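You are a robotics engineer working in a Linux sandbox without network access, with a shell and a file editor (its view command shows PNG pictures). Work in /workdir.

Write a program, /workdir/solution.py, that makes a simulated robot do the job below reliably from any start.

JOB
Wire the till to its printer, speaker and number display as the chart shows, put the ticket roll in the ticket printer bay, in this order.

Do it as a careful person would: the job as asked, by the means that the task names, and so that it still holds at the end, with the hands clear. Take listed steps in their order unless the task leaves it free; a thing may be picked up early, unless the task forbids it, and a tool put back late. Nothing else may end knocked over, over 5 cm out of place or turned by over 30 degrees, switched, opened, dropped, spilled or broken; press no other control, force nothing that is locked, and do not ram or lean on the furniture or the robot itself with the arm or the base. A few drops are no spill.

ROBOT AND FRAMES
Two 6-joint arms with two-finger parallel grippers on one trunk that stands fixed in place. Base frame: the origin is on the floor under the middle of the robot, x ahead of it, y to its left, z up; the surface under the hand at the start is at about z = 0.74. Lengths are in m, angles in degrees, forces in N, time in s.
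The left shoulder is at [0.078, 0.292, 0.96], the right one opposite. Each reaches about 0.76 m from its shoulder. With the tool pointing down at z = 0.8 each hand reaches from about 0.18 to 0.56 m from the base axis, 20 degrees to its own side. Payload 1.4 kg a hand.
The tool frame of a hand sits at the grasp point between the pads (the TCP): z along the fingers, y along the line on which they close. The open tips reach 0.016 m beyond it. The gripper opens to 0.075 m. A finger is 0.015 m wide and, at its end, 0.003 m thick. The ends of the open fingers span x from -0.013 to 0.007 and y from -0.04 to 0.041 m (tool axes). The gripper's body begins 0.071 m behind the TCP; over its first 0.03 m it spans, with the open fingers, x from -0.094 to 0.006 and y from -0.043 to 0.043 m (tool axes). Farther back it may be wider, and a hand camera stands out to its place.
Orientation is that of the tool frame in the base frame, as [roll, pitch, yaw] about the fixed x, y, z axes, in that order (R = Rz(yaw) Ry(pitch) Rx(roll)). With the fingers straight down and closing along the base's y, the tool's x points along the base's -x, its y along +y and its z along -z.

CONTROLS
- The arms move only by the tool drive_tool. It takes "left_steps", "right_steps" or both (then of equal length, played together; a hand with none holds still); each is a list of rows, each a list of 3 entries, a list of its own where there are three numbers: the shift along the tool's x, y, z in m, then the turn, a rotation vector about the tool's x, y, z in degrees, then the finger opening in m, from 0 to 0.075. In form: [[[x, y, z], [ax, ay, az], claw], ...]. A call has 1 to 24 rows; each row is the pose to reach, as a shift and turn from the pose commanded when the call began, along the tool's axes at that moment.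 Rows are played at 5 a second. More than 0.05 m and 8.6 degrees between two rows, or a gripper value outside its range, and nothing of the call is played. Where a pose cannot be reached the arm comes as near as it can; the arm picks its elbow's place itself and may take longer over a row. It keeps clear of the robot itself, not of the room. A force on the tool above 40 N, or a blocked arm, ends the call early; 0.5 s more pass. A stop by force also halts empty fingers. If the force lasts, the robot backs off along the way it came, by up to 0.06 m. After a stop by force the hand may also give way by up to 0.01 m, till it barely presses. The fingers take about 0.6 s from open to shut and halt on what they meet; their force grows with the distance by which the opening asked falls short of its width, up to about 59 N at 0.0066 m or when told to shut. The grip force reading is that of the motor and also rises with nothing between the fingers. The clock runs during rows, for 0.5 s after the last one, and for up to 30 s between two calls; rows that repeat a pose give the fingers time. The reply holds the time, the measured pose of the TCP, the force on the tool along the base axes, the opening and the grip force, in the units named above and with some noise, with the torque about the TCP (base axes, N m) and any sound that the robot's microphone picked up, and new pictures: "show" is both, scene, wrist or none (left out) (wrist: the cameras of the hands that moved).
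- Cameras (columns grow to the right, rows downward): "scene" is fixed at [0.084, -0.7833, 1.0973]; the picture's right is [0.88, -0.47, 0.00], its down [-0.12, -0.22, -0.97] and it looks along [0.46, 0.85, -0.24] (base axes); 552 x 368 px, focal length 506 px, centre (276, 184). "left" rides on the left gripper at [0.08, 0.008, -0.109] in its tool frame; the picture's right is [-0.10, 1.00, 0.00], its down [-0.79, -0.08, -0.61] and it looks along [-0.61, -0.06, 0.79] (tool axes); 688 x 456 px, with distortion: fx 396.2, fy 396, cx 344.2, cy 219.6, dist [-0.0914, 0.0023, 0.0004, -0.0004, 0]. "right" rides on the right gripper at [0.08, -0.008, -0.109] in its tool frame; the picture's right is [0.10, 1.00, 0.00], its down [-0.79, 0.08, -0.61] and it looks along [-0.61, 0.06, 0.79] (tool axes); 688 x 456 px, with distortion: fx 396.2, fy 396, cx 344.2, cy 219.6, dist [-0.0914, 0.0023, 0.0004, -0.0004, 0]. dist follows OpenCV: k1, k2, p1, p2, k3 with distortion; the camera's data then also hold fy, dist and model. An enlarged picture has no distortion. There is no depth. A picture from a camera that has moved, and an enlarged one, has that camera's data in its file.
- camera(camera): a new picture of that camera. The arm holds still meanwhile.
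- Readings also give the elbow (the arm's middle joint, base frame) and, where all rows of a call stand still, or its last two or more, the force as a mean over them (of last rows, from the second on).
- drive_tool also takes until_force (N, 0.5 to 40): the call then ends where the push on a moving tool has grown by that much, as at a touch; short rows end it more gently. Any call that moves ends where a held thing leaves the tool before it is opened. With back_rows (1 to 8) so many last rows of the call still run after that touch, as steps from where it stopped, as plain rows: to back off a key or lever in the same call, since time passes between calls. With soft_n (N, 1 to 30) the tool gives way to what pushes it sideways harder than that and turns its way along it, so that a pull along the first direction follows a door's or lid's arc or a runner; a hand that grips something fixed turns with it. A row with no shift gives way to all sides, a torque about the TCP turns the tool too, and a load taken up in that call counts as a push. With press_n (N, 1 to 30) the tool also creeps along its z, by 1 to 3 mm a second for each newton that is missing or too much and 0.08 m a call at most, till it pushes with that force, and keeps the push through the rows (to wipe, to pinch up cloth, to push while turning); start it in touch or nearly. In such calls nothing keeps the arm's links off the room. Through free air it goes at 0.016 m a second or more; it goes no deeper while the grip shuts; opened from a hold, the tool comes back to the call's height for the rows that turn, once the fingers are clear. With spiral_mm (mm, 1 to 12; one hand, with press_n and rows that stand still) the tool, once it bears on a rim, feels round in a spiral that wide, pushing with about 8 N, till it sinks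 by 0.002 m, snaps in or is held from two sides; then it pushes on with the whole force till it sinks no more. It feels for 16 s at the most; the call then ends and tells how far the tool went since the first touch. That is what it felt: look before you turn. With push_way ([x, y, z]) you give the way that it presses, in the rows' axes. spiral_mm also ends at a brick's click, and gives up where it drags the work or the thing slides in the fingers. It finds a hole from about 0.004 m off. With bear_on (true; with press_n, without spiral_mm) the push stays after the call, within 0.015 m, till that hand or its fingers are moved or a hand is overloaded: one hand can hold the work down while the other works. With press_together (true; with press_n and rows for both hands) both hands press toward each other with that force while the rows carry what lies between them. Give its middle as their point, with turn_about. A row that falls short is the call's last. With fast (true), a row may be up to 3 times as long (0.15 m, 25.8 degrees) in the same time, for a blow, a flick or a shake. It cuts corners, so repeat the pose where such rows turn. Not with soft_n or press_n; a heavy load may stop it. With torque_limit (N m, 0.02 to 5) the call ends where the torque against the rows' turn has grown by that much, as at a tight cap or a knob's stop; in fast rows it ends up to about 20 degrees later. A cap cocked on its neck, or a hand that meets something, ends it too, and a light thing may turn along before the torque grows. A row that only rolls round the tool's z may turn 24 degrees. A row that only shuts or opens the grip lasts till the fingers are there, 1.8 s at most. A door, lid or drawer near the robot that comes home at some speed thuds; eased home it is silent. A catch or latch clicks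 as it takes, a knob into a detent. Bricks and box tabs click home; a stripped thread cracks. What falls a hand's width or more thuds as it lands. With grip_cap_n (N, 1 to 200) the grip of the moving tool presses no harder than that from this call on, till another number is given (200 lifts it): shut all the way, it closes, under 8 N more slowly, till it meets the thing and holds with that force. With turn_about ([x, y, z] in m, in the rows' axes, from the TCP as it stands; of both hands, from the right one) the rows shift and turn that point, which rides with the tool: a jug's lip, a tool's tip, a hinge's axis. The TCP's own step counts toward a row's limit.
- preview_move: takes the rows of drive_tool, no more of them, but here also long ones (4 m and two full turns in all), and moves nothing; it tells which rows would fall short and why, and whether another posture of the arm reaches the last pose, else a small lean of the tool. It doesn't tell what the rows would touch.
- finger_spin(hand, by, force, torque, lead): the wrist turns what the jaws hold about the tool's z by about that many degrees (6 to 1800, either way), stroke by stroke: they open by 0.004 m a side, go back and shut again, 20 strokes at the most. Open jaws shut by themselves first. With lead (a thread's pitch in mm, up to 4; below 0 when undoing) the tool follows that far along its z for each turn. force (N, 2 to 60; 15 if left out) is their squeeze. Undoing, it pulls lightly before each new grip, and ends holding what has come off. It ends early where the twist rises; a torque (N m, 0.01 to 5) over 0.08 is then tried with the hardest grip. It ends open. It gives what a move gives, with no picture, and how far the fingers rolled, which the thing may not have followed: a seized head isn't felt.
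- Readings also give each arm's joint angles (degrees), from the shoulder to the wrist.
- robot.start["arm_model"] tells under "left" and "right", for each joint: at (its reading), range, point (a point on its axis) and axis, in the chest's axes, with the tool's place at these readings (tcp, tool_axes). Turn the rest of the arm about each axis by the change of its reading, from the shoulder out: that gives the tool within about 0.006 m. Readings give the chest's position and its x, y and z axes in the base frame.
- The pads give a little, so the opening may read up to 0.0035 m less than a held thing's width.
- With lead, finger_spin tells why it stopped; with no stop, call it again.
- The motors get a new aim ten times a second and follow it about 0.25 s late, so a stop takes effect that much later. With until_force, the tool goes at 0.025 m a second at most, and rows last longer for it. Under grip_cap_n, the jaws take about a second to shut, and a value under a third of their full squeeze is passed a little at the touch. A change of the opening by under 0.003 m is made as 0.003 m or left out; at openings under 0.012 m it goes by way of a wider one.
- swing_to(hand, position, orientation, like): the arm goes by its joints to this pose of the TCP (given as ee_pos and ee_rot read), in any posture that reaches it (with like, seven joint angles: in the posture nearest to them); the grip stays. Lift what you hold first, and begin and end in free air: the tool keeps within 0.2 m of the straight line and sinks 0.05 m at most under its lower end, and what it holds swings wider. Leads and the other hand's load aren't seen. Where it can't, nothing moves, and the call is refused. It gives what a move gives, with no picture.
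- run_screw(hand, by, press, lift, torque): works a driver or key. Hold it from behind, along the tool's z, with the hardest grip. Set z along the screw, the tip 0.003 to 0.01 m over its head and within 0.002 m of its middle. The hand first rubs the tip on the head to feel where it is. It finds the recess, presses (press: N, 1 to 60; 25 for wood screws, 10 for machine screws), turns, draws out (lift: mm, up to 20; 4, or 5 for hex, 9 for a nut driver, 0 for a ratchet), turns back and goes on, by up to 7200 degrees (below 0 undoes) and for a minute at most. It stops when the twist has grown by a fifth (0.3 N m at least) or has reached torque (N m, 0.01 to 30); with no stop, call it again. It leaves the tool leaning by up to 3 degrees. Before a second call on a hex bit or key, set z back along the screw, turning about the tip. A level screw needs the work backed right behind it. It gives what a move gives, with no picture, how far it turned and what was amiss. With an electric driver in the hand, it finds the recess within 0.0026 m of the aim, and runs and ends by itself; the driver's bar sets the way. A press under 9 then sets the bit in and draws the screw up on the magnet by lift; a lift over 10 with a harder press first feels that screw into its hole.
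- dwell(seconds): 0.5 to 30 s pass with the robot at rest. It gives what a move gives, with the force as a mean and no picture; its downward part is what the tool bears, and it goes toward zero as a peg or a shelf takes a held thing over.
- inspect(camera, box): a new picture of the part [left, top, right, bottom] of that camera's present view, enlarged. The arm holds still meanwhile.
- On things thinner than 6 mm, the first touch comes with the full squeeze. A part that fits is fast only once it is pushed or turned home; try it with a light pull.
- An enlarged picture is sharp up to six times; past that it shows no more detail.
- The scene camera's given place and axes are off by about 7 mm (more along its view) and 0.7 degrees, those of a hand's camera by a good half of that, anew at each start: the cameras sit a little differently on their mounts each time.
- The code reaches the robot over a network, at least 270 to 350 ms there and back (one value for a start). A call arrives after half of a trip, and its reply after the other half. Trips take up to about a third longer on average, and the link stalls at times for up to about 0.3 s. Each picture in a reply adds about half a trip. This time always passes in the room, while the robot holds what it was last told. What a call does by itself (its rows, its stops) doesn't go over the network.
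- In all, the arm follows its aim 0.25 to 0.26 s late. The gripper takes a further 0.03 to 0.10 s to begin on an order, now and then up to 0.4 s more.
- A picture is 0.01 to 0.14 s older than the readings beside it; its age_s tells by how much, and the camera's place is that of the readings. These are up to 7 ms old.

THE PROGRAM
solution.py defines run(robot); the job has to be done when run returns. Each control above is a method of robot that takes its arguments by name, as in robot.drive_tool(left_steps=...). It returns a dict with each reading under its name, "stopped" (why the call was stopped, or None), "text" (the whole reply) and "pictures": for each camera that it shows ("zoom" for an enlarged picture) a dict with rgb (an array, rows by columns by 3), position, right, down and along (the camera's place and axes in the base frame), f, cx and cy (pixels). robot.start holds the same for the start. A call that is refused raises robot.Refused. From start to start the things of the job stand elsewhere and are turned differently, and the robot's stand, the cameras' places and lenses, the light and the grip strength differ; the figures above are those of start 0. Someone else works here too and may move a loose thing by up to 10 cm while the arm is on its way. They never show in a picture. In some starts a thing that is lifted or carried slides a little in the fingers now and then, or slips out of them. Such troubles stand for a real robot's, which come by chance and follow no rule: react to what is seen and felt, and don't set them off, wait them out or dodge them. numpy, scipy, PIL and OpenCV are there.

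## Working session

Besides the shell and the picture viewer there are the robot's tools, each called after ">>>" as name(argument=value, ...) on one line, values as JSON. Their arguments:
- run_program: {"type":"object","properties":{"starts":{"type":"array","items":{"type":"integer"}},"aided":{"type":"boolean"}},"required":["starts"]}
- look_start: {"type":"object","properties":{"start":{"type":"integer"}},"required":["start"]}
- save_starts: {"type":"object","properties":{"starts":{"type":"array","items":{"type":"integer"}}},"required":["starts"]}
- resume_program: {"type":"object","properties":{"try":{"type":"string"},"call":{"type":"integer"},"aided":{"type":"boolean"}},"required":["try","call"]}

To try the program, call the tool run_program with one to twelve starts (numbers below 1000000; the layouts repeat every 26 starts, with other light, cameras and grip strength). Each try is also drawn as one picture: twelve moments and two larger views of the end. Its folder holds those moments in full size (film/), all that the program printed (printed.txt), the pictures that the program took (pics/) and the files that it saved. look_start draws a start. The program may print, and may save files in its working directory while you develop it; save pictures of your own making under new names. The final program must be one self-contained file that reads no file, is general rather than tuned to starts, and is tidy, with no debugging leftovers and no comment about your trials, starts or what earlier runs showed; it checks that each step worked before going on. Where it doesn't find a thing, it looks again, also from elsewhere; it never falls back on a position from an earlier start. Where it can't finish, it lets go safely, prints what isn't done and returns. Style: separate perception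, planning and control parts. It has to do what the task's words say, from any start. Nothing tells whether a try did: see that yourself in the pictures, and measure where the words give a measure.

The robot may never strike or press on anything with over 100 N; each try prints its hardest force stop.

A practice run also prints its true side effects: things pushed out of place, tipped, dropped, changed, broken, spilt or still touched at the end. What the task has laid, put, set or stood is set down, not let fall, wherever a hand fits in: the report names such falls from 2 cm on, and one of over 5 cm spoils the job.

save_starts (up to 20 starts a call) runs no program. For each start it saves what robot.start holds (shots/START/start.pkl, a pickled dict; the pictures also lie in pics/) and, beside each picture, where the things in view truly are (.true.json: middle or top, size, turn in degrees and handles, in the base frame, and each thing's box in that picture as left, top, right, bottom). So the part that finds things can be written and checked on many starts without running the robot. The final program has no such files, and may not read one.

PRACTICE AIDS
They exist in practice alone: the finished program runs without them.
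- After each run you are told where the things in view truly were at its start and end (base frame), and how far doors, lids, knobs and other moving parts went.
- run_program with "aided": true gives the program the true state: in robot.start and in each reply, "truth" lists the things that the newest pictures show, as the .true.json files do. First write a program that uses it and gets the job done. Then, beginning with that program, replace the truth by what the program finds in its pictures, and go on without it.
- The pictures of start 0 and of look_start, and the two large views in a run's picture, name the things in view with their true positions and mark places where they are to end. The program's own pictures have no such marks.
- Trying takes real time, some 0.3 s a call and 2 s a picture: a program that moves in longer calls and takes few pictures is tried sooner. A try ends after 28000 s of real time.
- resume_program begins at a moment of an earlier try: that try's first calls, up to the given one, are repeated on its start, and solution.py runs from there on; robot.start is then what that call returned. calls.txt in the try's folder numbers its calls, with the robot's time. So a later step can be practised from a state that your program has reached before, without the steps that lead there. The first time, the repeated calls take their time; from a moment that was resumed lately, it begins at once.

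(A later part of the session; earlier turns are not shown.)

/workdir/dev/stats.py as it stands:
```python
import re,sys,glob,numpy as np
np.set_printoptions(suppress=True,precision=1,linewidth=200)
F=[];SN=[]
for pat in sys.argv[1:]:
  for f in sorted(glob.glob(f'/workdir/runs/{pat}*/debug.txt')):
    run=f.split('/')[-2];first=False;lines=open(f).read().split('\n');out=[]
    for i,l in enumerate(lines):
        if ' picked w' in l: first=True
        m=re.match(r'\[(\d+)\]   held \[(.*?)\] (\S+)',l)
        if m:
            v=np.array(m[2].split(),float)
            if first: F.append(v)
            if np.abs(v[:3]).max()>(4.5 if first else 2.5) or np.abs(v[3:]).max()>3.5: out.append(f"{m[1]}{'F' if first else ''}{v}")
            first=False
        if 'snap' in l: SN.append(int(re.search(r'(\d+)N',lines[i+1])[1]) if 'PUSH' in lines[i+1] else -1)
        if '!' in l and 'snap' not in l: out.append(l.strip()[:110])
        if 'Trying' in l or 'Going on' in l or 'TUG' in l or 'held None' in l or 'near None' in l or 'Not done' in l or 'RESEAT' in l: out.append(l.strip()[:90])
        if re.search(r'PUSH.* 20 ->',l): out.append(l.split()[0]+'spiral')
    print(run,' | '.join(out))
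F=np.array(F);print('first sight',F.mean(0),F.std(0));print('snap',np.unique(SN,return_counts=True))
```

>>> run_program(starts=[40,41,42,43,44,45,46,47,49,50,51,52], aided=true)

```text
start 40: the program ran to its end; ended at 507 s after 351 calls; force stops 0; side effects: none; picture: runs/028_start40/film.png
truly, at the start (base frame, m): blue lead middle [0.287, 0.283, 0.743]; blue plug middle [0.371, 0.186, 0.746], turned -97.0 degrees; blue plug middle [0.392, 0.355, 0.746], turned -97.0 degrees; green lead middle [0.298, -0.127, 0.743]; green plug middle [0.323, -0.029, 0.746], turned -54.0 degrees; green plug middle [0.399, -0.135, 0.746], turned -54.0 degrees; red lead middle [0.228, -0.098, 0.742]; red plug middle [0.373, 0.061, 0.746], turned -96.0 degrees; red plug middle [0.339, -0.283, 0.746], turned -96.0 degrees; ticket roll middle [0.468, 0.429, 0.773], turned 59.0 degrees; ticket printer bay top [0.534, 0.31, 0.82], turned -90.0 degrees; roll holder middle [0.469, 0.428, 0.745], turned 59.0 degrees; cream till middle [0.642, 0.065, 0.808], turned -87.0 degrees
truly, at the end (base frame, m): blue lead middle [0.375, 0.227, 0.767]; blue plug middle [0.464, 0.146, 0.785], turned -87.0 degrees; blue plug middle [0.473, 0.31, 0.785], turned -90.0 degrees; green lead middle [0.397, -0.113, 0.777]; green plug middle [0.475, -0.044, 0.785], turned -87.0 degrees; green plug middle [0.472, -0.18, 0.785], turned -90.0 degrees; red lead middle [0.344, -0.144, 0.757]; red plug middle [0.468, 0.036, 0.785], turned -86.0 degrees; red plug middle [0.471, -0.315, 0.785], turned -90.0 degrees; ticket roll middle [0.536, 0.31, 0.849], turned 90.0 degrees; ticket printer bay top [0.534, 0.31, 0.82], turned -90.0 degrees; roll holder middle [0.469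, 0.428, 0.745], turned 59.0 degrees
[49] Plugged the blue lead into the till.
[95] Plugged the blue lead into the printer.
[151] Plugged the green lead into the speaker.
[196] Plugged the green lead into the till.
[248] Plugged the red lead into the display.
[289] Plugged the red lead into the till.
[351] The job is done.
[351] real time 742 cpu 44

start 41: the program ran to its end; ended at 563 s after 394 calls; force stops 0; side effects: none; picture: runs/028_start41/film.png
truly, at the start (base frame, m): blue lead middle [0.273, 0.316, 0.743]; blue plug middle [0.327, 0.2, 0.746], turned -114.0 degrees; blue plug middle [0.395, 0.356, 0.746], turned -114.0 degrees; green lead middle [0.347, 0.084, 0.743]; green plug middle [0.409, 0.165, 0.746], turned -77.0 degrees; green plug middle [0.438, 0.038, 0.746], turned -77.0 degrees; red lead middle [0.286, -0.071, 0.743]; red plug middle [0.398, 0.113, 0.746], turned -84.0 degrees; red plug middle [0.43, -0.231, 0.746], turned -85.0 degrees; ticket roll middle [0.379, 0.65, 0.773], turned -125.0 degrees; ticket printer bay top [0.534, 0.41, 0.82], turned -90.0 degrees; roll holder middle [0.379, 0.65, 0.745], turned -125.0 degrees
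truly, at the end (base frame, m): blue lead middle [0.403, 0.325, 0.766]; blue plug middle [0.517, 0.247, 0.785], turned -98.0 degrees; blue plug middle [0.473, 0.41, 0.785], turned -90.0 degrees; green lead middle [0.408, -0.001, 0.777]; red lead middle [0.364, -0.03, 0.756]; red plug middle [0.499, 0.138, 0.785], turned -99.0 degrees; red plug middle [0.471, -0.215, 0.785], turned -90.0 degrees; ticket roll middle [0.534, 0.411, 0.849], turned -90.0 degrees; ticket printer bay top [0.534, 0.41, 0.82], turned -90.0 degrees; roll holder middle [0.379, 0.65, 0.745], turned -125.0 degrees
[47] Plugged the blue lead into the printer.
[90] Plugged the blue lead into the till.
[140] Plugged the green lead into the speaker.
[187] Plugged the green lead into the till.
[277] Plugged the red lead into the till.
[321] Plugged the red lead into the display.
[394] The job is done.
[394] real time 826 cpu 51

start 42: the program ran to its end; ended at 511 s after 376 calls; force stops 0; side effects: none; picture: runs/028_start42/film.png
truly, at the start (base frame, m): blue lead middle [0.301, -0.029, 0.743]; blue plug middle [0.425, -0.056, 0.746], turned -60.0 degrees; blue plug middle [0.342, 0.092, 0.746], turned -61.0 degrees; green lead middle [0.266, -0.305, 0.743]; green plug middle [0.286, -0.206, 0.746], turned -51.0 degrees; green plug middle [0.368, -0.307, 0.746], turned -51.0 degrees; red lead middle [0.247, -0.235, 0.743]; red plug middle [0.417, -0.104, 0.747], turned -108.0 degrees; red plug middle [0.322, -0.437, 0.746], turned -106.0 degrees; ticket roll middle [0.437, 0.333, 0.773], turned 90.0 degrees; ticket printer bay top [0.534, 0.16, 0.82], turned -90.0 degrees; roll holder middle [0.437, 0.333, 0.745], turned 90.0 degrees; cream till middle [0.655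, -0.111, 0.808], turned -93.0 degrees
truly, at the end (base frame, m): blue lead middle [0.387, 0.073, 0.767]; blue plug middle [0.487, -0.012, 0.785], turned -93.0 degrees; blue plug middle [0.473, 0.16, 0.785], turned -90.0 degrees; green lead middle [0.399, -0.264, 0.777]; green plug middle [0.478, -0.201, 0.785], turned -93.0 degrees; green plug middle [0.474, -0.33, 0.785], turned -90.0 degrees; red lead middle [0.35, -0.292, 0.757]; red plug middle [0.48, -0.122, 0.785], turned -93.0 degrees; red plug middle [0.472, -0.465, 0.785], turned -90.0 degrees; ticket roll middle [0.535, 0.161, 0.849], turned 90.0 degrees; ticket printer bay top [0.534, 0.16, 0.82], turned -90.0 degrees; roll holder middle [0.437, 0.333, 0.745], turned 90.0 degrees
[50] Plugged the blue lead into the printer.
[94] Plugged the blue lead into the till.
[145] Plugged the green lead into the speaker.
[192] Plugged the green lead into the till.
[271] Plugged the red lead into the display.
[312] Plugged the red lead into the till.
[376] The job is done.
[376] real time 745 cpu 46

start 43: the program ran to its end; ended at 548 s after 392 calls; force stops 0; side effects: none; picture: runs/028_start43/film.png
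truly, at the start (base frame, m): blue lead middle [0.329, 0.113, 0.743]; blue plug middle [0.402, 0.008, 0.746], turned -103.0 degrees; blue plug middle [0.441, 0.174, 0.746], turned -103.0 degrees; green lead middle [0.338, -0.308, 0.743]; green plug middle [0.423, -0.253, 0.746], turned -97.0 degrees; green plug middle [0.406, -0.382, 0.746], turned -97.0 degrees; red lead middle [0.232, -0.304, 0.742]; red plug middle [0.302, -0.101, 0.746], turned -72.0 degrees; red plug middle [0.407, -0.43, 0.746], turned -72.0 degrees; ticket roll middle [0.398, 0.278, 0.773], turned -106.0 degrees; ticket printer bay top [0.534, 0.16, 0.82], turned -90.0 degrees; roll holder middle [0.397, 0.278, 0.745], turned -106.0 degrees; cream till middle [0.655, -0.123, 0.808], turned -97.0 degrees
truly, at the end (base frame, m): blue lead middle [0.391, 0.074, 0.767]; blue plug middle [0.495, -0.012, 0.785], turned -97.0 degrees; blue plug middle [0.473, 0.16, 0.785], turned -90.0 degrees; green lead middle [0.396, -0.262, 0.778]; green plug middle [0.472, -0.201, 0.785], turned -97.0 degrees; green plug middle [0.473, -0.33, 0.785], turned -90.0 degrees; red lead middle [0.351, -0.289, 0.757]; red plug middle [0.48, -0.121, 0.785], turned -97.0 degrees; red plug middle [0.471, -0.465, 0.785], turned -90.0 degrees; ticket roll middle [0.534, 0.16, 0.849], turned -90.0 degrees; ticket printer bay top [0.534, 0.16, 0.82], turned -90.0 degrees; roll holder middle [0.397, 0.278, 0.745], turned -106.0 degrees
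[57] Plugged the blue lead into the till.
[115] Plugged the blue lead into the printer.
[168] Plugged the green lead into the till.
[212] Plugged the green lead into the speaker.
[263] Plugged the red lead into the display.
[328] Plugged the red lead into the till.
[392] The job is done.
[392] real time 798 cpu 57

start 44: the program ran to its end; ended at 500 s after 348 calls; force stops 0; side effects: none; picture: runs/028_start44/film.png
truly, at the start (base frame, m): blue lead middle [0.324, 0.074, 0.743]; blue plug middle [0.418, -0.013, 0.746], turned -91.0 degrees; blue plug middle [0.422, 0.157, 0.746], turned -91.0 degrees; green lead middle [0.297, -0.176, 0.743]; green plug middle [0.366, -0.102, 0.746], turned -82.0 degrees; green plug middle [0.383, -0.231, 0.746], turned -82.0 degrees; red lead middle [0.304, -0.236, 0.742]; red plug middle [0.42, -0.055, 0.746], turned -86.0 degrees; red plug middle [0.444, -0.399, 0.746], turned -86.0 degrees; ticket roll middle [0.533, 0.474, 0.773], turned 26.0 degrees; ticket printer bay top [0.584, 0.21, 0.82], turned -90.0 degrees
truly, at the end (base frame, m): blue lead middle [0.426, 0.129, 0.767]; blue plug middle [0.516, 0.045, 0.785], turned -90.0 degrees; blue plug middle [0.523, 0.21, 0.785], turned -90.0 degrees; green lead middle [0.444, -0.214, 0.777]; green plug middle [0.517, -0.145, 0.785], turned -90.0 degrees; green plug middle [0.524, -0.28, 0.785], turned -90.0 degrees; red lead middle [0.393, -0.243, 0.757]; red plug middle [0.514, -0.065, 0.785], turned -90.0 degrees; red plug middle [0.522, -0.415, 0.785], turned -90.0 degrees; ticket roll middle [0.585, 0.21, 0.849], turned 90.0 degrees; ticket printer bay top [0.584, 0.21, 0.82], turned -90.0 degrees; roll holder middle [0.535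, 0.474, 0.745], turned 26.0 degrees
[50] Plugged the blue lead into the printer.
[94] Plugged the blue lead into the till.
[146] Plugged the green lead into the speaker.
[190] Plugged the green lead into the till.
[241] Plugged the red lead into the display.
[286] Plugged the red lead into the till.
[348] The job is done.
[348] real time 732 cpu 45

start 45: the program ran to its end; ended at 521 s after 361 calls; force stops 0; side effects: none; picture: runs/028_start45/film.png
truly, at the start (base frame, m): blue lead middle [0.36, 0.221, 0.743]; blue plug middle [0.397, 0.099, 0.746], turned -122.0 degrees; blue plug middle [0.486, 0.243, 0.746], turned -122.0 degrees; green lead middle [0.314, -0.049, 0.743]; green plug middle [0.396, 0.01, 0.746], turned -94.0 degrees; green plug middle [0.386, -0.12, 0.746], turned -94.0 degrees; red lead middle [0.256, -0.131, 0.74]; red plug middle [0.378, 0.046, 0.746], turned -88.0 degrees; red plug middle [0.391, -0.299, 0.746], turned -88.0 degrees; ticket roll middle [0.38, 0.4, 0.773], turned 80.0 degrees; ticket printer bay top [0.584, 0.31, 0.82], turned -90.0 degrees; roll holder middle [0.381, 0.4, 0.745], turned 80.0 degrees; cream till middle [0.687, 0.049, 0.808], turned -87.0 degrees
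truly, at the end (base frame, m): blue lead middle [0.425, 0.22, 0.768]; blue plug middle [0.51, 0.13, 0.785], turned -87.0 degrees; blue plug middle [0.523, 0.31, 0.785], turned -90.0 degrees; green lead middle [0.443, -0.122, 0.776]; green plug middle [0.519, -0.06, 0.785], turned -87.0 degrees; green plug middle [0.523, -0.18, 0.785], turned -90.0 degrees; red lead middle [0.389, -0.153, 0.757]; red plug middle [0.514, 0.02, 0.785], turned -87.0 degrees; red plug middle [0.521, -0.315, 0.785], turned -90.0 degrees; ticket roll middle [0.586, 0.31, 0.849], turned 90.0 degrees; ticket printer bay top [0.584, 0.31, 0.82], turned -90.0 degrees; roll holder middle [0.38, 0.4, 0.745], turned 80.0 degrees
[53] Plugged the blue lead into the printer.
[99] Plugged the blue lead into the till.
[154] Plugged the green lead into the speaker.
[199] Plugged the green lead into the till.
[252] Plugged the red lead into the display.
[297] Plugged the red lead into the till.
[361] The job is done.
[361] real time 781 cpu 50

start 46: the program ran to its end; ended at 567 s after 406 calls; force stops 0; side effects: none; picture: runs/028_start46/film.png
truly, at the start (base frame, m): blue lead middle [0.277, 0.095, 0.743]; blue plug middle [0.402, 0.038, 0.746], turned -68.0 degrees; blue plug middle [0.339, 0.196, 0.746], turned -68.0 degrees; green lead middle [0.243, -0.035, 0.744]; green plug middle [0.327, 0.021, 0.746], turned -96.0 degrees; green plug middle [0.313, -0.108, 0.746], turned -96.0 degrees; red lead middle [0.293, -0.226, 0.742]; red plug middle [0.41, -0.045, 0.746], turned -86.0 degrees; red plug middle [0.433, -0.39, 0.746], turned -86.0 degrees; ticket roll middle [0.534, 0.416, 0.773], turned 134.0 degrees; ticket printer bay top [0.534, 0.26,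 0.82], turned -90.0 degrees; roll holder middle [0.534, 0.416, 0.745], turned 134.0 degrees
truly, at the end (base frame, m): blue lead middle [0.403, 0.188, 0.766]; blue plug middle [0.518, 0.097, 0.785], turned -98.0 degrees; blue plug middle [0.473, 0.26, 0.785], turned -90.0 degrees; green lead middle [0.408, -0.154, 0.777]; green plug middle [0.49, -0.091, 0.785], turned -98.0 degrees; green plug middle [0.474, -0.23, 0.785], turned -90.0 degrees; red lead middle [0.365, -0.178, 0.757]; red plug middle [0.5, -0.011, 0.785], turned -99.0 degrees; red plug middle [0.472, -0.365, 0.785], turned -90.0 degrees; ticket roll middle [0.534, 0.261, 0.849], turned 90.0 degrees; ticket printer bay top [0.534, 0.26, 0.82], turned -90.0 degrees; roll holder middle [0.534, 0.417, 0.745], turned 134.0 degrees
[46] Plugged the blue lead into the printer.
[90] Plugged the blue lead into the till.
[168] Plugged the green lead into the speaker.
[235] Plugged the green lead into the till.
[290] Plugged the red lead into the till.
[333] Plugged the red lead into the display.
[406] The job is done.
[406] real time 830 cpu 55

start 47: the program ran to its end; ended at 523 s after 353 calls; force stops 0; side effects: none; picture: runs/028_start47/film.png
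truly, at the start (base frame, m): blue lead middle [0.279, 0.023, 0.743]; blue plug middle [0.395, -0.032, 0.746], turned -74.0 degrees; blue plug middle [0.348, 0.131, 0.746], turned -74.0 degrees; green lead middle [0.291, -0.22, 0.743]; green plug middle [0.362, -0.146, 0.746], turned -81.0 degrees; green plug middle [0.372, -0.268, 0.746], turned -75.0 degrees; red lead middle [0.285, -0.239, 0.742]; red plug middle [0.433, -0.08, 0.746], turned -87.0 degrees; red plug middle [0.4, -0.422, 0.746], turned -98.0 degrees; ticket roll middle [0.501, 0.326, 0.773], turned 2.0 degrees; ticket printer bay top [0.534, 0.16, 0.82], turned -90.0 degrees; cream till middle [0.651, -0.106, 0.808], turned -93.0 degrees; roll holder middle [0.501, 0.325, 0.745], turned 2.0 degrees
truly, at the end (base frame, m): blue lead middle [0.385, 0.076, 0.766]; blue plug middle [0.483, -0.008, 0.785], turned -93.0 degrees; blue plug middle [0.473, 0.16, 0.785], turned -90.0 degrees; green lead middle [0.397, -0.262, 0.777]; green plug middle [0.474, -0.198, 0.785], turned -93.0 degrees; green plug middle [0.473, -0.33, 0.785], turned -90.0 degrees; red lead middle [0.349, -0.29, 0.757]; red plug middle [0.476, -0.118, 0.785], turned -92.0 degrees; red plug middle [0.472, -0.465, 0.785], turned -90.0 degrees; ticket roll middle [0.535, 0.157, 0.849], turned -90.0 degrees; ticket printer bay top [0.534, 0.16, 0.82], turned -90.0 degrees; roll holder middle [0.5, 0.325, 0.745], turned 2.0 degrees
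[51] Plugged the blue lead into the till.
[97] Plugged the blue lead into the printer.
[149] Plugged the green lead into the speaker.
[192] Plugged the green lead into the till.
[245] Plugged the red lead into the display.
[289] Plugged the red lead into the till.
[353] The job is done.
[353] real time 739 cpu 44

start 49: the program ran to its end; ended at 542 s after 370 calls; force stops 0; side effects: none; picture: runs/028_start49/film.png
truly, at the start (base frame, m): blue lead middle [0.364, 0.031, 0.743]; blue plug middle [0.401, -0.091, 0.746], turned -121.0 degrees; blue plug middle [0.49, 0.054, 0.746], turned -122.0 degrees; green lead middle [0.323, -0.259, 0.743]; green plug middle [0.414, -0.207, 0.746], turned -102.0 degrees; green plug middle [0.386, -0.334, 0.746], turned -102.0 degrees; red lead middle [0.284, -0.4, 0.742]; red plug middle [0.341, -0.193, 0.746], turned -69.0 degrees; red plug middle [0.467, -0.514, 0.746], turned -69.0 degrees; ticket roll middle [0.362, 0.329, 0.773], turned -65.0 degrees; ticket printer bay top [0.584, 0.11, 0.82], turned -90.0 degrees; roll holder middle [0.362, 0.328, 0.745], turned -65.0 degrees; cream till middle [0.703, -0.164, 0.808], turned -93.0 degrees
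truly, at the end (base frame, m): blue lead middle [0.437, 0.022, 0.767]; blue plug middle [0.535, -0.065, 0.785], turned -93.0 degrees; blue plug middle [0.523, 0.11, 0.785], turned -90.0 degrees; green lead middle [0.446, -0.32, 0.777]; green plug middle [0.525, -0.254, 0.785], turned -93.0 degrees; green plug middle [0.523, -0.38, 0.785], turned -90.0 degrees; red lead middle [0.398, -0.343, 0.757]; red plug middle [0.527, -0.174, 0.785], turned -93.0 degrees; red plug middle [0.521, -0.515, 0.785], turned -90.0 degrees; ticket roll middle [0.585, 0.109, 0.849], turned -90.0 degrees; ticket printer bay top [0.584, 0.11, 0.82], turned -90.0 degrees; roll holder middle [0.362, 0.329, 0.745], turned -65.0 degrees
[60] Plugged the blue lead into the printer.
[107] Plugged the blue lead into the till.
[164] Plugged the green lead into the speaker.
[207] Plugged the green lead into the till.
[261] Plugged the red lead into the display.
[302] Plugged the red lead into the till.
[370] The job is done.
[370] real time 797 cpu 49

start 50: the program ran to its end; ended at 591 s after 402 calls; force stops 0; side effects: none; picture: runs/028_start50/film.png
truly, at the start (base frame, m): blue lead middle [0.339, 0.394, 0.743]; blue plug middle [0.443, 0.32, 0.746], turned -84.0 degrees; blue plug middle [0.425, 0.489, 0.746], turned -84.0 degrees; green lead middle [0.368, 0.073, 0.743]; green plug middle [0.436, 0.148, 0.746], turned -82.0 degrees; green plug middle [0.455, 0.02, 0.746], turned -82.0 degrees; red lead middle [0.283, 0.035, 0.742]; red plug middle [0.335, 0.243, 0.746], turned -68.0 degrees; red plug middle [0.467, -0.076, 0.746], turned -67.0 degrees; ticket roll middle [0.478, 0.389, 0.773], turned 151.0 degrees; ticket printer bay top [0.584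, 0.46, 0.82], turned -90.0 degrees; roll holder middle [0.478, 0.39, 0.745], turned 151.0 degrees
truly, at the end (base frame, m): blue lead middle [0.431, 0.375, 0.766]; blue plug middle [0.523, 0.29, 0.785], turned -90.0 degrees; blue plug middle [0.524, 0.46, 0.785], turned -90.0 degrees; green lead middle [0.447, 0.035, 0.777]; green plug middle [0.524, 0.1, 0.785], turned -90.0 degrees; green plug middle [0.524, -0.03, 0.785], turned -90.0 degrees; red lead middle [0.396, 0.006, 0.757]; red plug middle [0.522, 0.18, 0.785], turned -90.0 degrees; red plug middle [0.522, -0.165, 0.785], turned -90.0 degrees; ticket roll middle [0.584, 0.46, 0.849], turned 90.0 degrees; ticket printer bay top [0.584, 0.46, 0.82], turned -90.0 degrees; roll holder middle [0.478, 0.39, 0.745], turned 151.0 degrees
[49] Plugged the blue lead into the till.
[92] Plugged the blue lead into the printer.
[145] Plugged the green lead into the speaker.
[187] Plugged the green lead into the till.
[288] Plugged the red lead into the display.
[333] Plugged the red lead into the till.
[402] The job is done.
[402] real time 826 cpu 52

start 51: the program ran to its end; ended at 669 s after 463 calls; force stops 0; side effects: none; picture: runs/028_start51/film.png
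truly, at the start (base frame, m): blue lead middle [0.295, 0.197, 0.743]; blue plug middle [0.413, 0.131, 0.746], turned -74.0 degrees; blue plug middle [0.365, 0.294, 0.746], turned -74.0 degrees; green lead middle [0.217, 0.062, 0.744]; green plug middle [0.297, 0.124, 0.746], turned -92.0 degrees; green plug middle [0.293, -0.006, 0.746], turned -92.0 degrees; red lead middle [0.25, -0.148, 0.742]; red plug middle [0.336, 0.049, 0.746], turned -77.0 degrees; red plug middle [0.415, -0.287, 0.746], turned -77.0 degrees; ticket roll middle [0.475, 0.546, 0.773], turned 58.0 degrees; ticket printer bay top [0.534, 0.36, 0.82], turned -90.0 degrees; roll holder middle [0.475, 0.546, 0.745], turned 58.0 degrees
truly, at the end (base frame, m): blue lead middle [0.383, 0.293, 0.766]; blue plug middle [0.478, 0.198, 0.785], turned -96.0 degrees; blue plug middle [0.473, 0.36, 0.785], turned -90.0 degrees; green lead middle [0.392, -0.06, 0.777]; green plug middle [0.459, 0.009, 0.785], turned -96.0 degrees; green plug middle [0.474, -0.13, 0.785], turned -90.0 degrees; red lead middle [0.346, -0.083, 0.757]; red plug middle [0.463, 0.089, 0.785], turned -96.0 degrees; red plug middle [0.472, -0.265, 0.785], turned -90.0 degrees; ticket roll middle [0.535, 0.361, 0.849], turned 90.0 degrees; ticket printer bay top [0.534, 0.36, 0.82], turned -90.0 degrees; roll holder middle [0.476, 0.546, 0.745], turned 58.0 degrees
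[69] Plugged the blue lead into the printer.
[112] Plugged the blue lead into the till.
[205] Plugged the green lead into the speaker.
[292] Plugged the green lead into the till.
[347] Plugged the red lead into the till.
[392] Plugged the red lead into the display.
[463] The job is done.
[463] real time 984 cpu 59

start 52: the program ran to its end; ended at 493 s after 347 calls; force stops 0; side effects: none; picture: runs/028_start52/film.png
truly, at the start (base frame, m): blue lead middle [0.355, 0.242, 0.743]; blue plug middle [0.43, 0.139, 0.746], turned -102.0 degrees; blue plug middle [0.465, 0.305, 0.746], turned -102.0 degrees; green lead middle [0.318, -0.036, 0.744]; green plug middle [0.416, -0.01, 0.746], turned -115.0 degrees; green plug middle [0.361, -0.127, 0.746], turned -114.0 degrees; red lead middle [0.335, -0.114, 0.743]; red plug middle [0.448, 0.067, 0.746], turned -86.0 degrees; red plug middle [0.48, -0.275, 0.746], turned -87.0 degrees; ticket roll middle [0.442, 0.464, 0.773], turned -27.0 degrees; ticket printer bay top [0.584, 0.31, 0.82], turned -90.0 degrees; roll holder middle [0.442, 0.464, 0.745], turned -27.0 degrees; cream till middle [0.686, 0.071, 0.808], turned -85.0 degrees
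truly, at the end (base frame, m): blue lead middle [0.422, 0.226, 0.767]; blue plug middle [0.506, 0.144, 0.785], turned -85.0 degrees; blue plug middle [0.523, 0.31, 0.785], turned -90.0 degrees; green lead middle [0.448, -0.113, 0.772]; green plug middle [0.525, -0.045, 0.785], turned -85.0 degrees; green plug middle [0.523, -0.18, 0.785], turned -90.0 degrees; red lead middle [0.411, -0.176, 0.761]; red plug middle [0.515, 0.034, 0.785], turned -85.0 degrees; red plug middle [0.521, -0.315, 0.785], turned -90.0 degrees; ticket roll middle [0.586, 0.308, 0.849], turned -90.0 degrees; ticket printer bay top [0.584, 0.31, 0.82], turned -90.0 degrees; roll holder middle [0.442, 0.464, 0.745], turned -27.0 degrees
[45] Plugged the blue lead into the printer.
[91] Plugged the blue lead into the till.
[143] Plugged the green lead into the speaker.
[187] Plugged the green lead into the till.
[238] Plugged the red lead into the display.
[283] Plugged the red lead into the till.
[347] The job is done.
[347] real time 720 cpu 46
```

>>> run_program(starts=[53,54,55,56,57,58,59,60,61,62,63,64], aided=true)

```text
start 53: the program ran to its end; ended at 570 s after 376 calls; force stops 0; side effects: none; picture: runs/029_start53/film.png
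truly, at the start (base frame, m): blue lead middle [0.395, 0.258, 0.743]; blue plug middle [0.465, 0.151, 0.746], turned -105.0 degrees; blue plug middle [0.509, 0.316, 0.746], turned -105.0 degrees; green lead middle [0.353, -0.106, 0.743]; green plug middle [0.425, -0.034, 0.746], turned -85.0 degrees; green plug middle [0.437, -0.163, 0.746], turned -85.0 degrees; red lead middle [0.213, -0.141, 0.72]; red plug middle [0.344, 0.022, 0.746], turned -94.0 degrees; red plug middle [0.322, -0.321, 0.747], turned -93.0 degrees; ticket roll middle [0.495, 0.435, 0.773], turned 15.0 degrees; roll holder middle [0.495, 0.435, 0.745], turned 15.0 degrees
truly, at the end (base frame, m): blue lead middle [0.42, 0.122, 0.768]; blue plug middle [0.498, 0.032, 0.785], turned -85.0 degrees; blue plug middle [0.523, 0.21, 0.785], turned -90.0 degrees; green lead middle [0.441, -0.222, 0.777]; green plug middle [0.515, -0.157, 0.785], turned -85.0 degrees; green plug middle [0.523, -0.28, 0.785], turned -90.0 degrees; red lead middle [0.385, -0.254, 0.757]; red plug middle [0.506, -0.077, 0.785], turned -85.0 degrees; red plug middle [0.521, -0.415, 0.785], turned -90.0 degrees; ticket roll middle [0.584, 0.21, 0.849], turned -90.0 degrees; ticket printer bay top [0.584, 0.21, 0.82], turned -90.0 degrees; roll holder middle [0.495, 0.435, 0.745], turned 15.0 degrees
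[50] Plugged the blue lead into the till.
[94] Plugged the blue lead into the printer.
[146] Plugged the green lead into the speaker.
[194] Plugged the green lead into the till.
[266] Plugged the red lead into the display.
[308] Plugged the red lead into the till.
[376] The job is done.
[376] real time 814 cpu 46

start 54: the program ran to its end; ended at 562 s after 367 calls; force stops 0; side effects: none; picture: runs/029_start54/film.png
truly, at the start (base frame, m): blue lead middle [0.3, 0.289, 0.743]; blue plug middle [0.378, 0.188, 0.746], turned -100.0 degrees; blue plug middle [0.409, 0.355, 0.746], turned -101.0 degrees; green lead middle [0.334, -0.162, 0.743]; green plug middle [0.372, -0.068, 0.746], turned -62.0 degrees; green plug middle [0.433, -0.183, 0.746], turned -62.0 degrees; red lead middle [0.28, -0.154, 0.742]; red plug middle [0.399, 0.025, 0.746], turned -87.0 degrees; red plug middle [0.417, -0.32, 0.746], turned -87.0 degrees; ticket roll middle [0.448, 0.442, 0.773], turned 132.0 degrees; ticket printer bay top [0.534, 0.31, 0.82], turned -90.0 degrees; roll holder middle [0.449, 0.442, 0.745], turned 132.0 degrees; cream till middle [0.642, 0.038, 0.808], turned -96.0 degrees
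truly, at the end (base frame, m): blue lead middle [0.383, 0.23, 0.766]; blue plug middle [0.48, 0.146, 0.785], turned -96.0 degrees; blue plug middle [0.473, 0.31, 0.785], turned -90.0 degrees; green lead middle [0.392, -0.111, 0.777]; green plug middle [0.46, -0.043, 0.785], turned -96.0 degrees; green plug middle [0.474, -0.18, 0.785], turned -90.0 degrees; red lead middle [0.347, -0.134, 0.757]; red plug middle [0.467, 0.037, 0.785], turned -96.0 degrees; red plug middle [0.472, -0.315, 0.785], turned -90.0 degrees; ticket roll middle [0.536, 0.311, 0.849], turned 90.0 degrees; ticket printer bay top [0.534, 0.31, 0.82], turned -90.0 degrees
[49] Plugged the blue lead into the till.
[92] Plugged the blue lead into the printer.
[142] Plugged the green lead into the till.
[192] Plugged the green lead into the speaker.
[247] Plugged the red lead into the till.
[294] Plugged the red lead into the display.
[367] The job is done.
[367] real time 815 cpu 51

start 55: the program ran to its end; ended at 547 s after 369 calls; force stops 0; side effects: none; picture: runs/029_start55/film.png
truly, at the start (base frame, m): blue lead middle [0.308, -0.029, 0.743]; blue plug middle [0.394, -0.124, 0.746], turned -96.0 degrees; blue plug middle [0.412, 0.045, 0.746], turned -96.0 degrees; green lead middle [0.314, -0.271, 0.743]; green plug middle [0.351, -0.176, 0.746], turned -61.0 degrees; green plug middle [0.412, -0.293, 0.746], turned -62.0 degrees; red lead middle [0.265, -0.351, 0.742]; red plug middle [0.423, -0.205, 0.746], turned -97.0 degrees; red plug middle [0.36, -0.543, 0.746], turned -100.0 degrees; ticket roll middle [0.332, 0.216, 0.773], turned -68.0 degrees; ticket printer bay top [0.534, 0.06, 0.82], turned -90.0 degrees; roll holder middle [0.331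, 0.216, 0.745], turned -68.0 degrees; cream till middle [0.647, -0.198, 0.808], turned -92.0 degrees
truly, at the end (base frame, m): blue lead middle [0.382, -0.021, 0.766]; blue plug middle [0.478, -0.102, 0.785], turned -92.0 degrees; blue plug middle [0.473, 0.06, 0.785], turned -90.0 degrees; green lead middle [0.395, -0.36, 0.777]; green plug middle [0.47, -0.292, 0.785], turned -92.0 degrees; green plug middle [0.473, -0.43, 0.785], turned -91.0 degrees; red lead middle [0.348, -0.386, 0.757]; red plug middle [0.471, -0.212, 0.785], turned -92.0 degrees; red plug middle [0.472, -0.565, 0.785], turned -90.0 degrees; ticket roll middle [0.533, 0.06, 0.849], turned -90.0 degrees; ticket printer bay top [0.534, 0.06, 0.82], turned -90.0 degrees; roll holder middle [0.331, 0.216, 0.745], turned -68.0 degrees; cream till middle [0.647, -0.198, 0.808], turned -92.0 degrees
[61] Plugged the blue lead into the printer.
[106] Plugged the blue lead into the till.
[165] Plugged the green lead into the speaker.
[210] Plugged the green lead into the till.
[262] Plugged the red lead into the till.
[305] Plugged the red lead into the display.
[369] The job is done.
[369] real time 797 cpu 47

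start 56: the program ran to its end; ended at 598 s after 424 calls; force stops 0; side effects: none; picture: runs/029_start56/film.png
truly, at the start (base frame, m): blue lead middle [0.331, 0.229, 0.743]; blue plug middle [0.417, 0.134, 0.746], turned -96.0 degrees; blue plug middle [0.436, 0.303, 0.746], turned -96.0 degrees; green lead middle [0.338, -0.155, 0.743]; green plug middle [0.399, -0.074, 0.746], turned -77.0 degrees; green plug middle [0.428, -0.201, 0.746], turned -77.0 degrees; red lead middle [0.294, -0.169, 0.742]; red plug middle [0.43, -0.002, 0.746], turned -93.0 degrees; red plug middle [0.415, -0.347, 0.746], turned -93.0 degrees; ticket roll middle [0.441, 0.448, 0.773], turned -103.0 degrees; roll holder middle [0.441, 0.448, 0.745], turned -103.0 degrees
truly, at the end (base frame, m): blue lead middle [0.397, 0.17, 0.767]; blue plug middle [0.504, 0.085, 0.785], turned -95.0 degrees; blue plug middle [0.473, 0.26, 0.785], turned -90.0 degrees; green lead middle [0.405, -0.162, 0.777]; green plug middle [0.49, -0.105, 0.785], turned -95.0 degrees; green plug middle [0.474, -0.23, 0.785], turned -90.0 degrees; red lead middle [0.357, -0.19, 0.757]; red plug middle [0.494, -0.025, 0.785], turned -95.0 degrees; red plug middle [0.471, -0.365, 0.785], turned -90.0 degrees; ticket roll middle [0.538, 0.261, 0.849], turned -90.0 degrees; ticket printer bay top [0.534, 0.26, 0.82], turned -90.0 degrees; roll holder middle [0.441, 0.449, 0.745], turned -103.0 degrees
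[47] Plugged the blue lead into the till.
[100] Plugged the blue lead into the printer.
[153] Plugged the green lead into the speaker.
[197] Plugged the green lead into the till.
[249] Plugged the red lead into the display.
[291] Plugged the red lead into the till.
[360] Trying again, as the roll does not go down into the bay.
[424] The job is done.
[424] real time 907 cpu 56

start 57: the program ran to its end; ended at 554 s after 385 calls; force stops 0; side effects: none; picture: runs/029_start57/film.png
truly, at the start (base frame, m): blue lead middle [0.363, 0.193, 0.743]; blue plug middle [0.484, 0.153, 0.746], turned -66.0 degrees; blue plug middle [0.416, 0.309, 0.746], turned -66.0 degrees; green lead middle [0.363, 0.006, 0.743]; green plug middle [0.458, 0.041, 0.746], turned -110.0 degrees; green plug middle [0.415, -0.081, 0.746], turned -110.0 degrees; red lead middle [0.229, -0.079, 0.731]; red plug middle [0.341, 0.103, 0.746], turned -86.0 degrees; red plug middle [0.366, -0.241, 0.746], turned -86.0 degrees; ticket roll middle [0.437, 0.485, 0.773], turned 52.0 degrees; ticket printer bay top [0.584, 0.36, 0.82], turned -90.0 degrees; roll holder middle [0.437, 0.485, 0.745], turned 52.0 degrees
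truly, at the end (base frame, m): blue lead middle [0.433, 0.27, 0.768]; blue plug middle [0.526, 0.188, 0.785], turned -85.0 degrees; blue plug middle [0.523, 0.36, 0.785], turned -90.0 degrees; green lead middle [0.457, -0.065, 0.777]; green plug middle [0.544, -0.001, 0.785], turned -85.0 degrees; green plug middle [0.524, -0.13, 0.785], turned -90.0 degrees; red lead middle [0.4, -0.098, 0.757]; red plug middle [0.534, 0.078, 0.785], turned -84.0 degrees; red plug middle [0.521, -0.265, 0.785], turned -90.0 degrees; ticket roll middle [0.586, 0.361, 0.849], turned 90.0 degrees; ticket printer bay top [0.584, 0.36, 0.82], turned -90.0 degrees; roll holder middle [0.437, 0.484, 0.745], turned 52.0 degrees
[55] Plugged the blue lead into the printer.
[100] Plugged the blue lead into the till.
[156] Plugged the green lead into the speaker.
[201] Plugged the green lead into the till.
[266] Plugged the red lead into the display.
[316] Plugged the red lead into the till.
[385] The job is done.
[385] real time 775 cpu 51

start 58: the program ran to its end; ended at 520 s after 355 calls; force stops 0; side effects: none; picture: runs/029_start58/film.png
truly, at the start (base frame, m): blue lead middle [0.358, 0.087, 0.743]; blue plug middle [0.419, -0.025, 0.746], turned -110.0 degrees; blue plug middle [0.476, 0.135, 0.746], turned -110.0 degrees; green lead middle [0.336, -0.154, 0.743]; green plug middle [0.436, -0.137, 0.746], turned -121.0 degrees; green plug middle [0.369, -0.249, 0.746], turned -121.0 degrees; red lead middle [0.302, -0.231, 0.742]; red plug middle [0.452, -0.078, 0.746], turned -98.0 degrees; red plug middle [0.406, -0.42, 0.746], turned -98.0 degrees; ticket roll middle [0.489, 0.343, 0.773], turned 85.0 degrees; ticket printer bay top [0.584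, 0.21, 0.82], turned -90.0 degrees; roll holder middle [0.49, 0.343, 0.745], turned 85.0 degrees; cream till middle [0.674, -0.049, 0.808], turned -88.0 degrees
truly, at the end (base frame, m): blue lead middle [0.419, 0.125, 0.767]; blue plug middle [0.499, 0.035, 0.785], turned -88.0 degrees; blue plug middle [0.523, 0.21, 0.785], turned -90.0 degrees; green lead middle [0.437, -0.221, 0.777]; green plug middle [0.505, -0.155, 0.785], turned -88.0 degrees; green plug middle [0.524, -0.28, 0.785], turned -90.0 degrees; red lead middle [0.384, -0.247, 0.757]; red plug middle [0.501, -0.075, 0.785], turned -88.0 degrees; red plug middle [0.522, -0.415, 0.785], turned -90.0 degrees; ticket roll middle [0.586, 0.211, 0.849], turned 90.0 degrees; ticket printer bay top [0.584, 0.21, 0.82], turned -90.0 degrees; roll holder middle [0.49, 0.342, 0.745], turned 85.0 degrees
[51] Plugged the blue lead into the printer.
[98] Plugged the blue lead into the till.
[150] Plugged the green lead into the speaker.
[199] Plugged the green lead into the till.
[250] Plugged the red lead into the till.
[293] Plugged the red lead into the display.
[355] The job is done.
[355] real time 766 cpu 47

start 59: the program ran to its end; ended at 515 s after 350 calls; force stops 0; side effects: none; picture: runs/029_start59/film.png
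truly, at the start (base frame, m): blue lead middle [0.285, 0.135, 0.743]; blue plug middle [0.355, 0.028, 0.746], turned -105.0 degrees; blue plug middle [0.399, 0.192, 0.746], turned -105.0 degrees; green lead middle [0.275, -0.25, 0.743]; green plug middle [0.325, -0.162, 0.746], turned -70.0 degrees; green plug middle [0.37, -0.284, 0.746], turned -70.0 degrees; red lead middle [0.281, -0.271, 0.742]; red plug middle [0.418, -0.106, 0.746], turned -93.0 degrees; red plug middle [0.4, -0.45, 0.746], turned -93.0 degrees; ticket roll middle [0.501, 0.416, 0.773], turned 102.0 degrees; roll holder middle [0.502, 0.416, 0.745], turned 102.0 degrees; cream till middle [0.643, -0.121, 0.808], turned -97.0 degrees
truly, at the end (base frame, m): blue lead middle [0.384, 0.077, 0.767]; blue plug middle [0.483, -0.011, 0.785], turned -97.0 degrees; blue plug middle [0.473, 0.16, 0.785], turned -90.0 degrees; green lead middle [0.391, -0.263, 0.777]; green plug middle [0.459, -0.199, 0.785], turned -97.0 degrees; green plug middle [0.474, -0.33, 0.785], turned -90.0 degrees; red lead middle [0.345, -0.29, 0.757]; red plug middle [0.467, -0.12, 0.785], turned -97.0 degrees; red plug middle [0.472, -0.465, 0.785], turned -90.0 degrees; ticket roll middle [0.535, 0.16, 0.849], turned 90.0 degrees; ticket printer bay top [0.534, 0.16, 0.82], turned -90.0 degrees; roll holder middle [0.502, 0.416, 0.745], turned 102.0 degrees
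[55] Plugged the blue lead into the till.
[99] Plugged the blue lead into the printer.
[152] Plugged the green lead into the speaker.
[196] Plugged the green lead into the till.
[247] Plugged the red lead into the display.
[288] Plugged the red lead into the till.
[350] The job is done.
[350] real time 732 cpu 44

start 60: the program ran to its end; ended at 551 s after 385 calls; force stops 0; side effects: none; picture: runs/029_start60/film.png
truly, at the start (base frame, m): blue lead middle [0.34, 0.32, 0.743]; blue plug middle [0.442, 0.244, 0.746], turned -85.0 degrees; blue plug middle [0.427, 0.413, 0.746], turned -85.0 degrees; green lead middle [0.38, -0.064, 0.743]; green plug middle [0.444, 0.014, 0.746], turned -80.0 degrees; green plug middle [0.468, -0.114, 0.746], turned -80.0 degrees; red lead middle [0.299, -0.069, 0.742]; red plug middle [0.404, 0.118, 0.746], turned -83.0 degrees; red plug middle [0.449, -0.224, 0.746], turned -83.0 degrees; ticket roll middle [0.445, 0.479, 0.773], turned 158.0 degrees; roll holder middle [0.445, 0.48, 0.745], turned 158.0 degrees
truly, at the end (base frame, m): blue lead middle [0.417, 0.278, 0.767]; blue plug middle [0.496, 0.189, 0.785], turned -89.0 degrees; blue plug middle [0.523, 0.36, 0.785], turned -90.0 degrees; green lead middle [0.435, -0.07, 0.777]; green plug middle [0.501, -0.001, 0.785], turned -89.0 degrees; green plug middle [0.524, -0.13, 0.785], turned -90.0 degrees; red lead middle [0.383, -0.098, 0.757]; red plug middle [0.496, 0.079, 0.785], turned -89.0 degrees; red plug middle [0.522, -0.265, 0.785], turned -90.0 degrees; ticket roll middle [0.583, 0.36, 0.849], turned 90.0 degrees; ticket printer bay top [0.584, 0.36, 0.82], turned -90.0 degrees; roll holder middle [0.445, 0.48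, 0.745], turned 158.0 degrees
[47] Plugged the blue lead into the till.
[120] Plugged the blue lead into the printer.
[174] Plugged the green lead into the speaker.
[220] Plugged the green lead into the till.
[272] Plugged the red lead into the display.
[313] Plugged the red lead into the till.
[385] The job is done.
[385] real time 777 cpu 47

start 61: the program ran to its end; ended at 495 s after 349 calls; force stops 0; side effects: none; picture: runs/029_start61/film.png
truly, at the start (base frame, m): blue lead middle [0.356, 0.072, 0.743]; blue plug middle [0.471, 0.017, 0.746], turned -74.0 degrees; blue plug middle [0.424, 0.18, 0.746], turned -74.0 degrees; green lead middle [0.363, -0.203, 0.743]; green plug middle [0.43, -0.128, 0.746], turned -82.0 degrees; green plug middle [0.449, -0.257, 0.746], turned -82.0 degrees; red lead middle [0.299, -0.21, 0.742]; red plug middle [0.411, -0.026, 0.746], turned -85.0 degrees; red plug middle [0.443, -0.369, 0.746], turned -85.0 degrees; ticket roll middle [0.449, 0.293, 0.773], turned 7.0 degrees; ticket printer bay top [0.584, 0.21, 0.82], turned -90.0 degrees; roll holder middle [0.449, 0.293, 0.745], turned 7.0 degrees
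truly, at the end (base frame, m): blue lead middle [0.422, 0.128, 0.767]; blue plug middle [0.508, 0.045, 0.785], turned -87.0 degrees; green lead middle [0.443, -0.215, 0.777]; green plug middle [0.516, -0.144, 0.785], turned -87.0 degrees; green plug middle [0.524, -0.28, 0.785], turned -90.0 degrees; red lead middle [0.391, -0.245, 0.757]; red plug middle [0.511, -0.064, 0.785], turned -87.0 degrees; red plug middle [0.521, -0.415, 0.785], turned -90.0 degrees; ticket roll middle [0.585, 0.212, 0.849], turned 90.0 degrees; ticket printer bay top [0.584, 0.21, 0.82], turned -90.0 degrees; roll holder middle [0.449, 0.293, 0.745], turned 7.0 degrees
[49] Plugged the blue lead into the printer.
[93] Plugged the blue lead into the till.
[149] Plugged the green lead into the speaker.
[195] Plugged the green lead into the till.
[248] Plugged the red lead into the display.
[289] Plugged the red lead into the till.
[349] The job is done.
[349] real time 725 cpu 43

start 62: the program ran to its end; ended at 635 s after 419 calls; force stops 0; side effects: none; picture: runs/029_start62/film.png
truly, at the start (base frame, m): blue lead middle [0.311, 0.118, 0.743]; blue plug middle [0.377, 0.008, 0.746], turned -107.0 degrees; blue plug middle [0.427, 0.171, 0.746], turned -107.0 degrees; green lead middle [0.221, -0.184, 0.744]; green plug middle [0.244, -0.082, 0.746], turned -50.0 degrees; green plug middle [0.318, -0.189, 0.746], turned -50.0 degrees; red lead middle [0.244, -0.246, 0.742]; red plug middle [0.393, -0.092, 0.746], turned -98.0 degrees; red plug middle [0.347, -0.434, 0.746], turned -98.0 degrees; ticket roll middle [0.31, 0.407, 0.773], turned 13.0 degrees; ticket printer bay top [0.534, 0.16, 0.82], turned -90.0 degrees; roll holder middle [0.31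, 0.406, 0.745], turned 13.0 degrees; cream till middle [0.64, -0.076, 0.808], turned -84.0 degrees
truly, at the end (base frame, m): blue lead middle [0.374, 0.077, 0.767]; blue plug middle [0.46, -0.004, 0.785], turned -84.0 degrees; blue plug middle [0.473, 0.16, 0.785], turned -90.0 degrees; green lead middle [0.399, -0.263, 0.777]; green plug middle [0.478, -0.193, 0.785], turned -84.0 degrees; green plug middle [0.472, -0.33, 0.785], turned -90.0 degrees; red lead middle [0.344, -0.295, 0.757]; red plug middle [0.469, -0.113, 0.785], turned -84.0 degrees; red plug middle [0.471, -0.465, 0.785], turned -90.0 degrees; ticket roll middle [0.536, 0.158, 0.849], turned -90.0 degrees; ticket printer bay top [0.534, 0.16, 0.82], turned -90.0 degrees; roll holder middle [0.31, 0.406, 0.745], turned 13.0 degrees
[57] Plugged the blue lead into the printer.
[107] Plugged the blue lead into the till.
[169] Plugged the green lead into the speaker.
[247] Plugged the green lead into the till.
[298] Plugged the red lead into the display.
[343] Plugged the red lead into the till.
[419] The job is done.
[419] real time 930 cpu 52

start 63: the program ran to its end; ended at 493 s after 358 calls; force stops 0; side effects: none; picture: runs/029_start63/film.png
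truly, at the start (base frame, m): blue lead middle [0.341, 0.206, 0.743]; blue plug middle [0.453, 0.144, 0.746], turned -77.0 degrees; blue plug middle [0.415, 0.31, 0.746], turned -77.0 degrees; green lead middle [0.343, -0.042, 0.743]; green plug middle [0.4, 0.042, 0.746], turned -74.0 degrees; green plug middle [0.436, -0.083, 0.746], turned -74.0 degrees; red lead middle [0.291, -0.051, 0.743]; red plug middle [0.386, 0.144, 0.747], turned -78.0 degrees; red plug middle [0.448, -0.198, 0.746], turned -80.0 degrees; ticket roll middle [0.554, 0.474, 0.773], turned -10.0 degrees; ticket printer bay top [0.584, 0.36, 0.82], turned -90.0 degrees; roll holder middle [0.554, 0.474, 0.745], turned -10.0 degrees
truly, at the end (base frame, m): blue lead middle [0.421, 0.281, 0.76]; blue plug middle [0.5, 0.194, 0.784], turned -90.0 degrees; blue plug middle [0.523, 0.36, 0.785], turned -90.0 degrees; red lead middle [0.386, -0.095, 0.757]; red plug middle [0.502, 0.084, 0.785], turned -88.0 degrees; red plug middle [0.522, -0.265, 0.785], turned -90.0 degrees; ticket roll middle [0.585, 0.36, 0.849], turned -90.0 degrees; ticket printer bay top [0.584, 0.36, 0.82], turned -90.0 degrees; roll holder middle [0.554, 0.474, 0.745], turned -10.0 degrees
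[47] Plugged the blue lead into the printer.
[92] Plugged the blue lead into the till.
[144] Plugged the green lead into the speaker.
[191] Plugged the green lead into the till.
[243] Plugged the red lead into the display.
[288] Plugged the red lead into the till.
[358] The job is done.
[358] real time 723 cpu 43

start 64: the program ran to its end; ended at 554 s after 375 calls; force stops 0; side effects: none; picture: runs/029_start64/film.png
truly, at the start (base frame, m): blue lead middle [0.378, 0.068, 0.743]; blue plug middle [0.469, -0.023, 0.746], turned -93.0 degrees; blue plug middle [0.478, 0.147, 0.746], turned -93.0 degrees; green lead middle [0.319, -0.267, 0.743]; green plug middle [0.401, -0.207, 0.746], turned -94.0 degrees; green plug middle [0.392, -0.337, 0.746], turned -94.0 degrees; red lead middle [0.251, -0.271, 0.739]; red plug middle [0.358, -0.084, 0.746], turned -83.0 degrees; red plug middle [0.399, -0.427, 0.746], turned -83.0 degrees; ticket roll middle [0.411, 0.349, 0.773], turned -29.0 degrees; ticket printer bay top [0.584, 0.11, 0.82], turned -90.0 degrees; roll holder middle [0.411, 0.349, 0.745], turned -29.0 degrees
truly, at the end (base frame, m): blue lead middle [0.447, 0.018, 0.768]; blue plug middle [0.554, -0.066, 0.785], turned -92.0 degrees; blue plug middle [0.523, 0.11, 0.785], turned -90.0 degrees; green lead middle [0.459, -0.313, 0.777]; green plug middle [0.548, -0.256, 0.785], turned -92.0 degrees; green plug middle [0.524, -0.38, 0.785], turned -90.0 degrees; red lead middle [0.409, -0.343, 0.757]; red plug middle [0.548, -0.176, 0.785], turned -92.0 degrees; red plug middle [0.522, -0.515, 0.785], turned -90.0 degrees; ticket roll middle [0.588, 0.109, 0.849], turned -90.0 degrees; ticket printer bay top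 [0.584, 0.11, 0.82], turned -90.0 degrees; roll holder middle [0.411, 0.349, 0.745], turned -29.0 degrees
[61] Plugged the blue lead into the till.
[107] Plugged the blue lead into the printer.
[163] Plugged the green lead into the speaker.
[209] Plugged the green lead into the till.
[266] Plugged the red lead into the display.
[307] Plugged the red lead into the till.
[375] The job is done.
[375] real time 791 cpu 51
```

```bash
cd /workdir; python dev/stats.py 028 2>&1 | cut -c1-300; python dev/stats.py 029 2>&1 | cut -c1-400
```

```text
028_start40 
028_start41 [232] TUG at (373,52,743.0,h-9) (370,53,757.2,h171) tilt 15
028_start42 
028_start43 
028_start44 
028_start45 
028_start46 
028_start47 
028_start49 
028_start50 174F[ 5.1  0.3  0.1  0.2 -1.   0.6] | [202] RESEAT the green lead into the speaker 0.0028156639237176817
028_start51 [231]   near None 0.51 true [0.304, 0.066, 0.747] -10.0 86
028_start52 
first sight [ 0.2  0.1  0.3 -0.1 -0.1  0.1] [1.7 0.3 0.9 0.4 0.6 0.4]
snap (array([12, 15, 18, 21]), array([19, 36, 14,  3]))
029_start53 
029_start54 
029_start55 151[ 2.8 -0.2 -0.2  0.5 -1.1  0.3] | 196[ 2.8  0.5 -0.2  0.6 -1.1  0.3]
029_start56 [360] >>> Trying again, as the roll does not go down into the bay.
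029_start57 
029_start58 
029_start59 
029_start60 [78] TUG at (400,398,743.0,h32) (397,396,757.2,h-148) tilt 15
029_start61 
029_start62 201F[ 5.4  0.5 -0.7 -0.8  0.1  0.3] | 211[ 0.  -0.3  2.   0.6 -5.1 -0.5] | [223]    ! [] stopped in row 5 (right hand): the arm was blocked; the commanded pose is now the measured one
029_start63 274F[14.5  0.1 -0.8 -0.2  1.7 -0.6]
029_start64 
first sight [ 0.5  0.2  0.4 -0.2 -0.1  0. ] [2.4 0.3 0.7 0.6 0.6 0.5]
snap (array([12, 15, 18, 21]), array([25, 32, 12,  3]))
```

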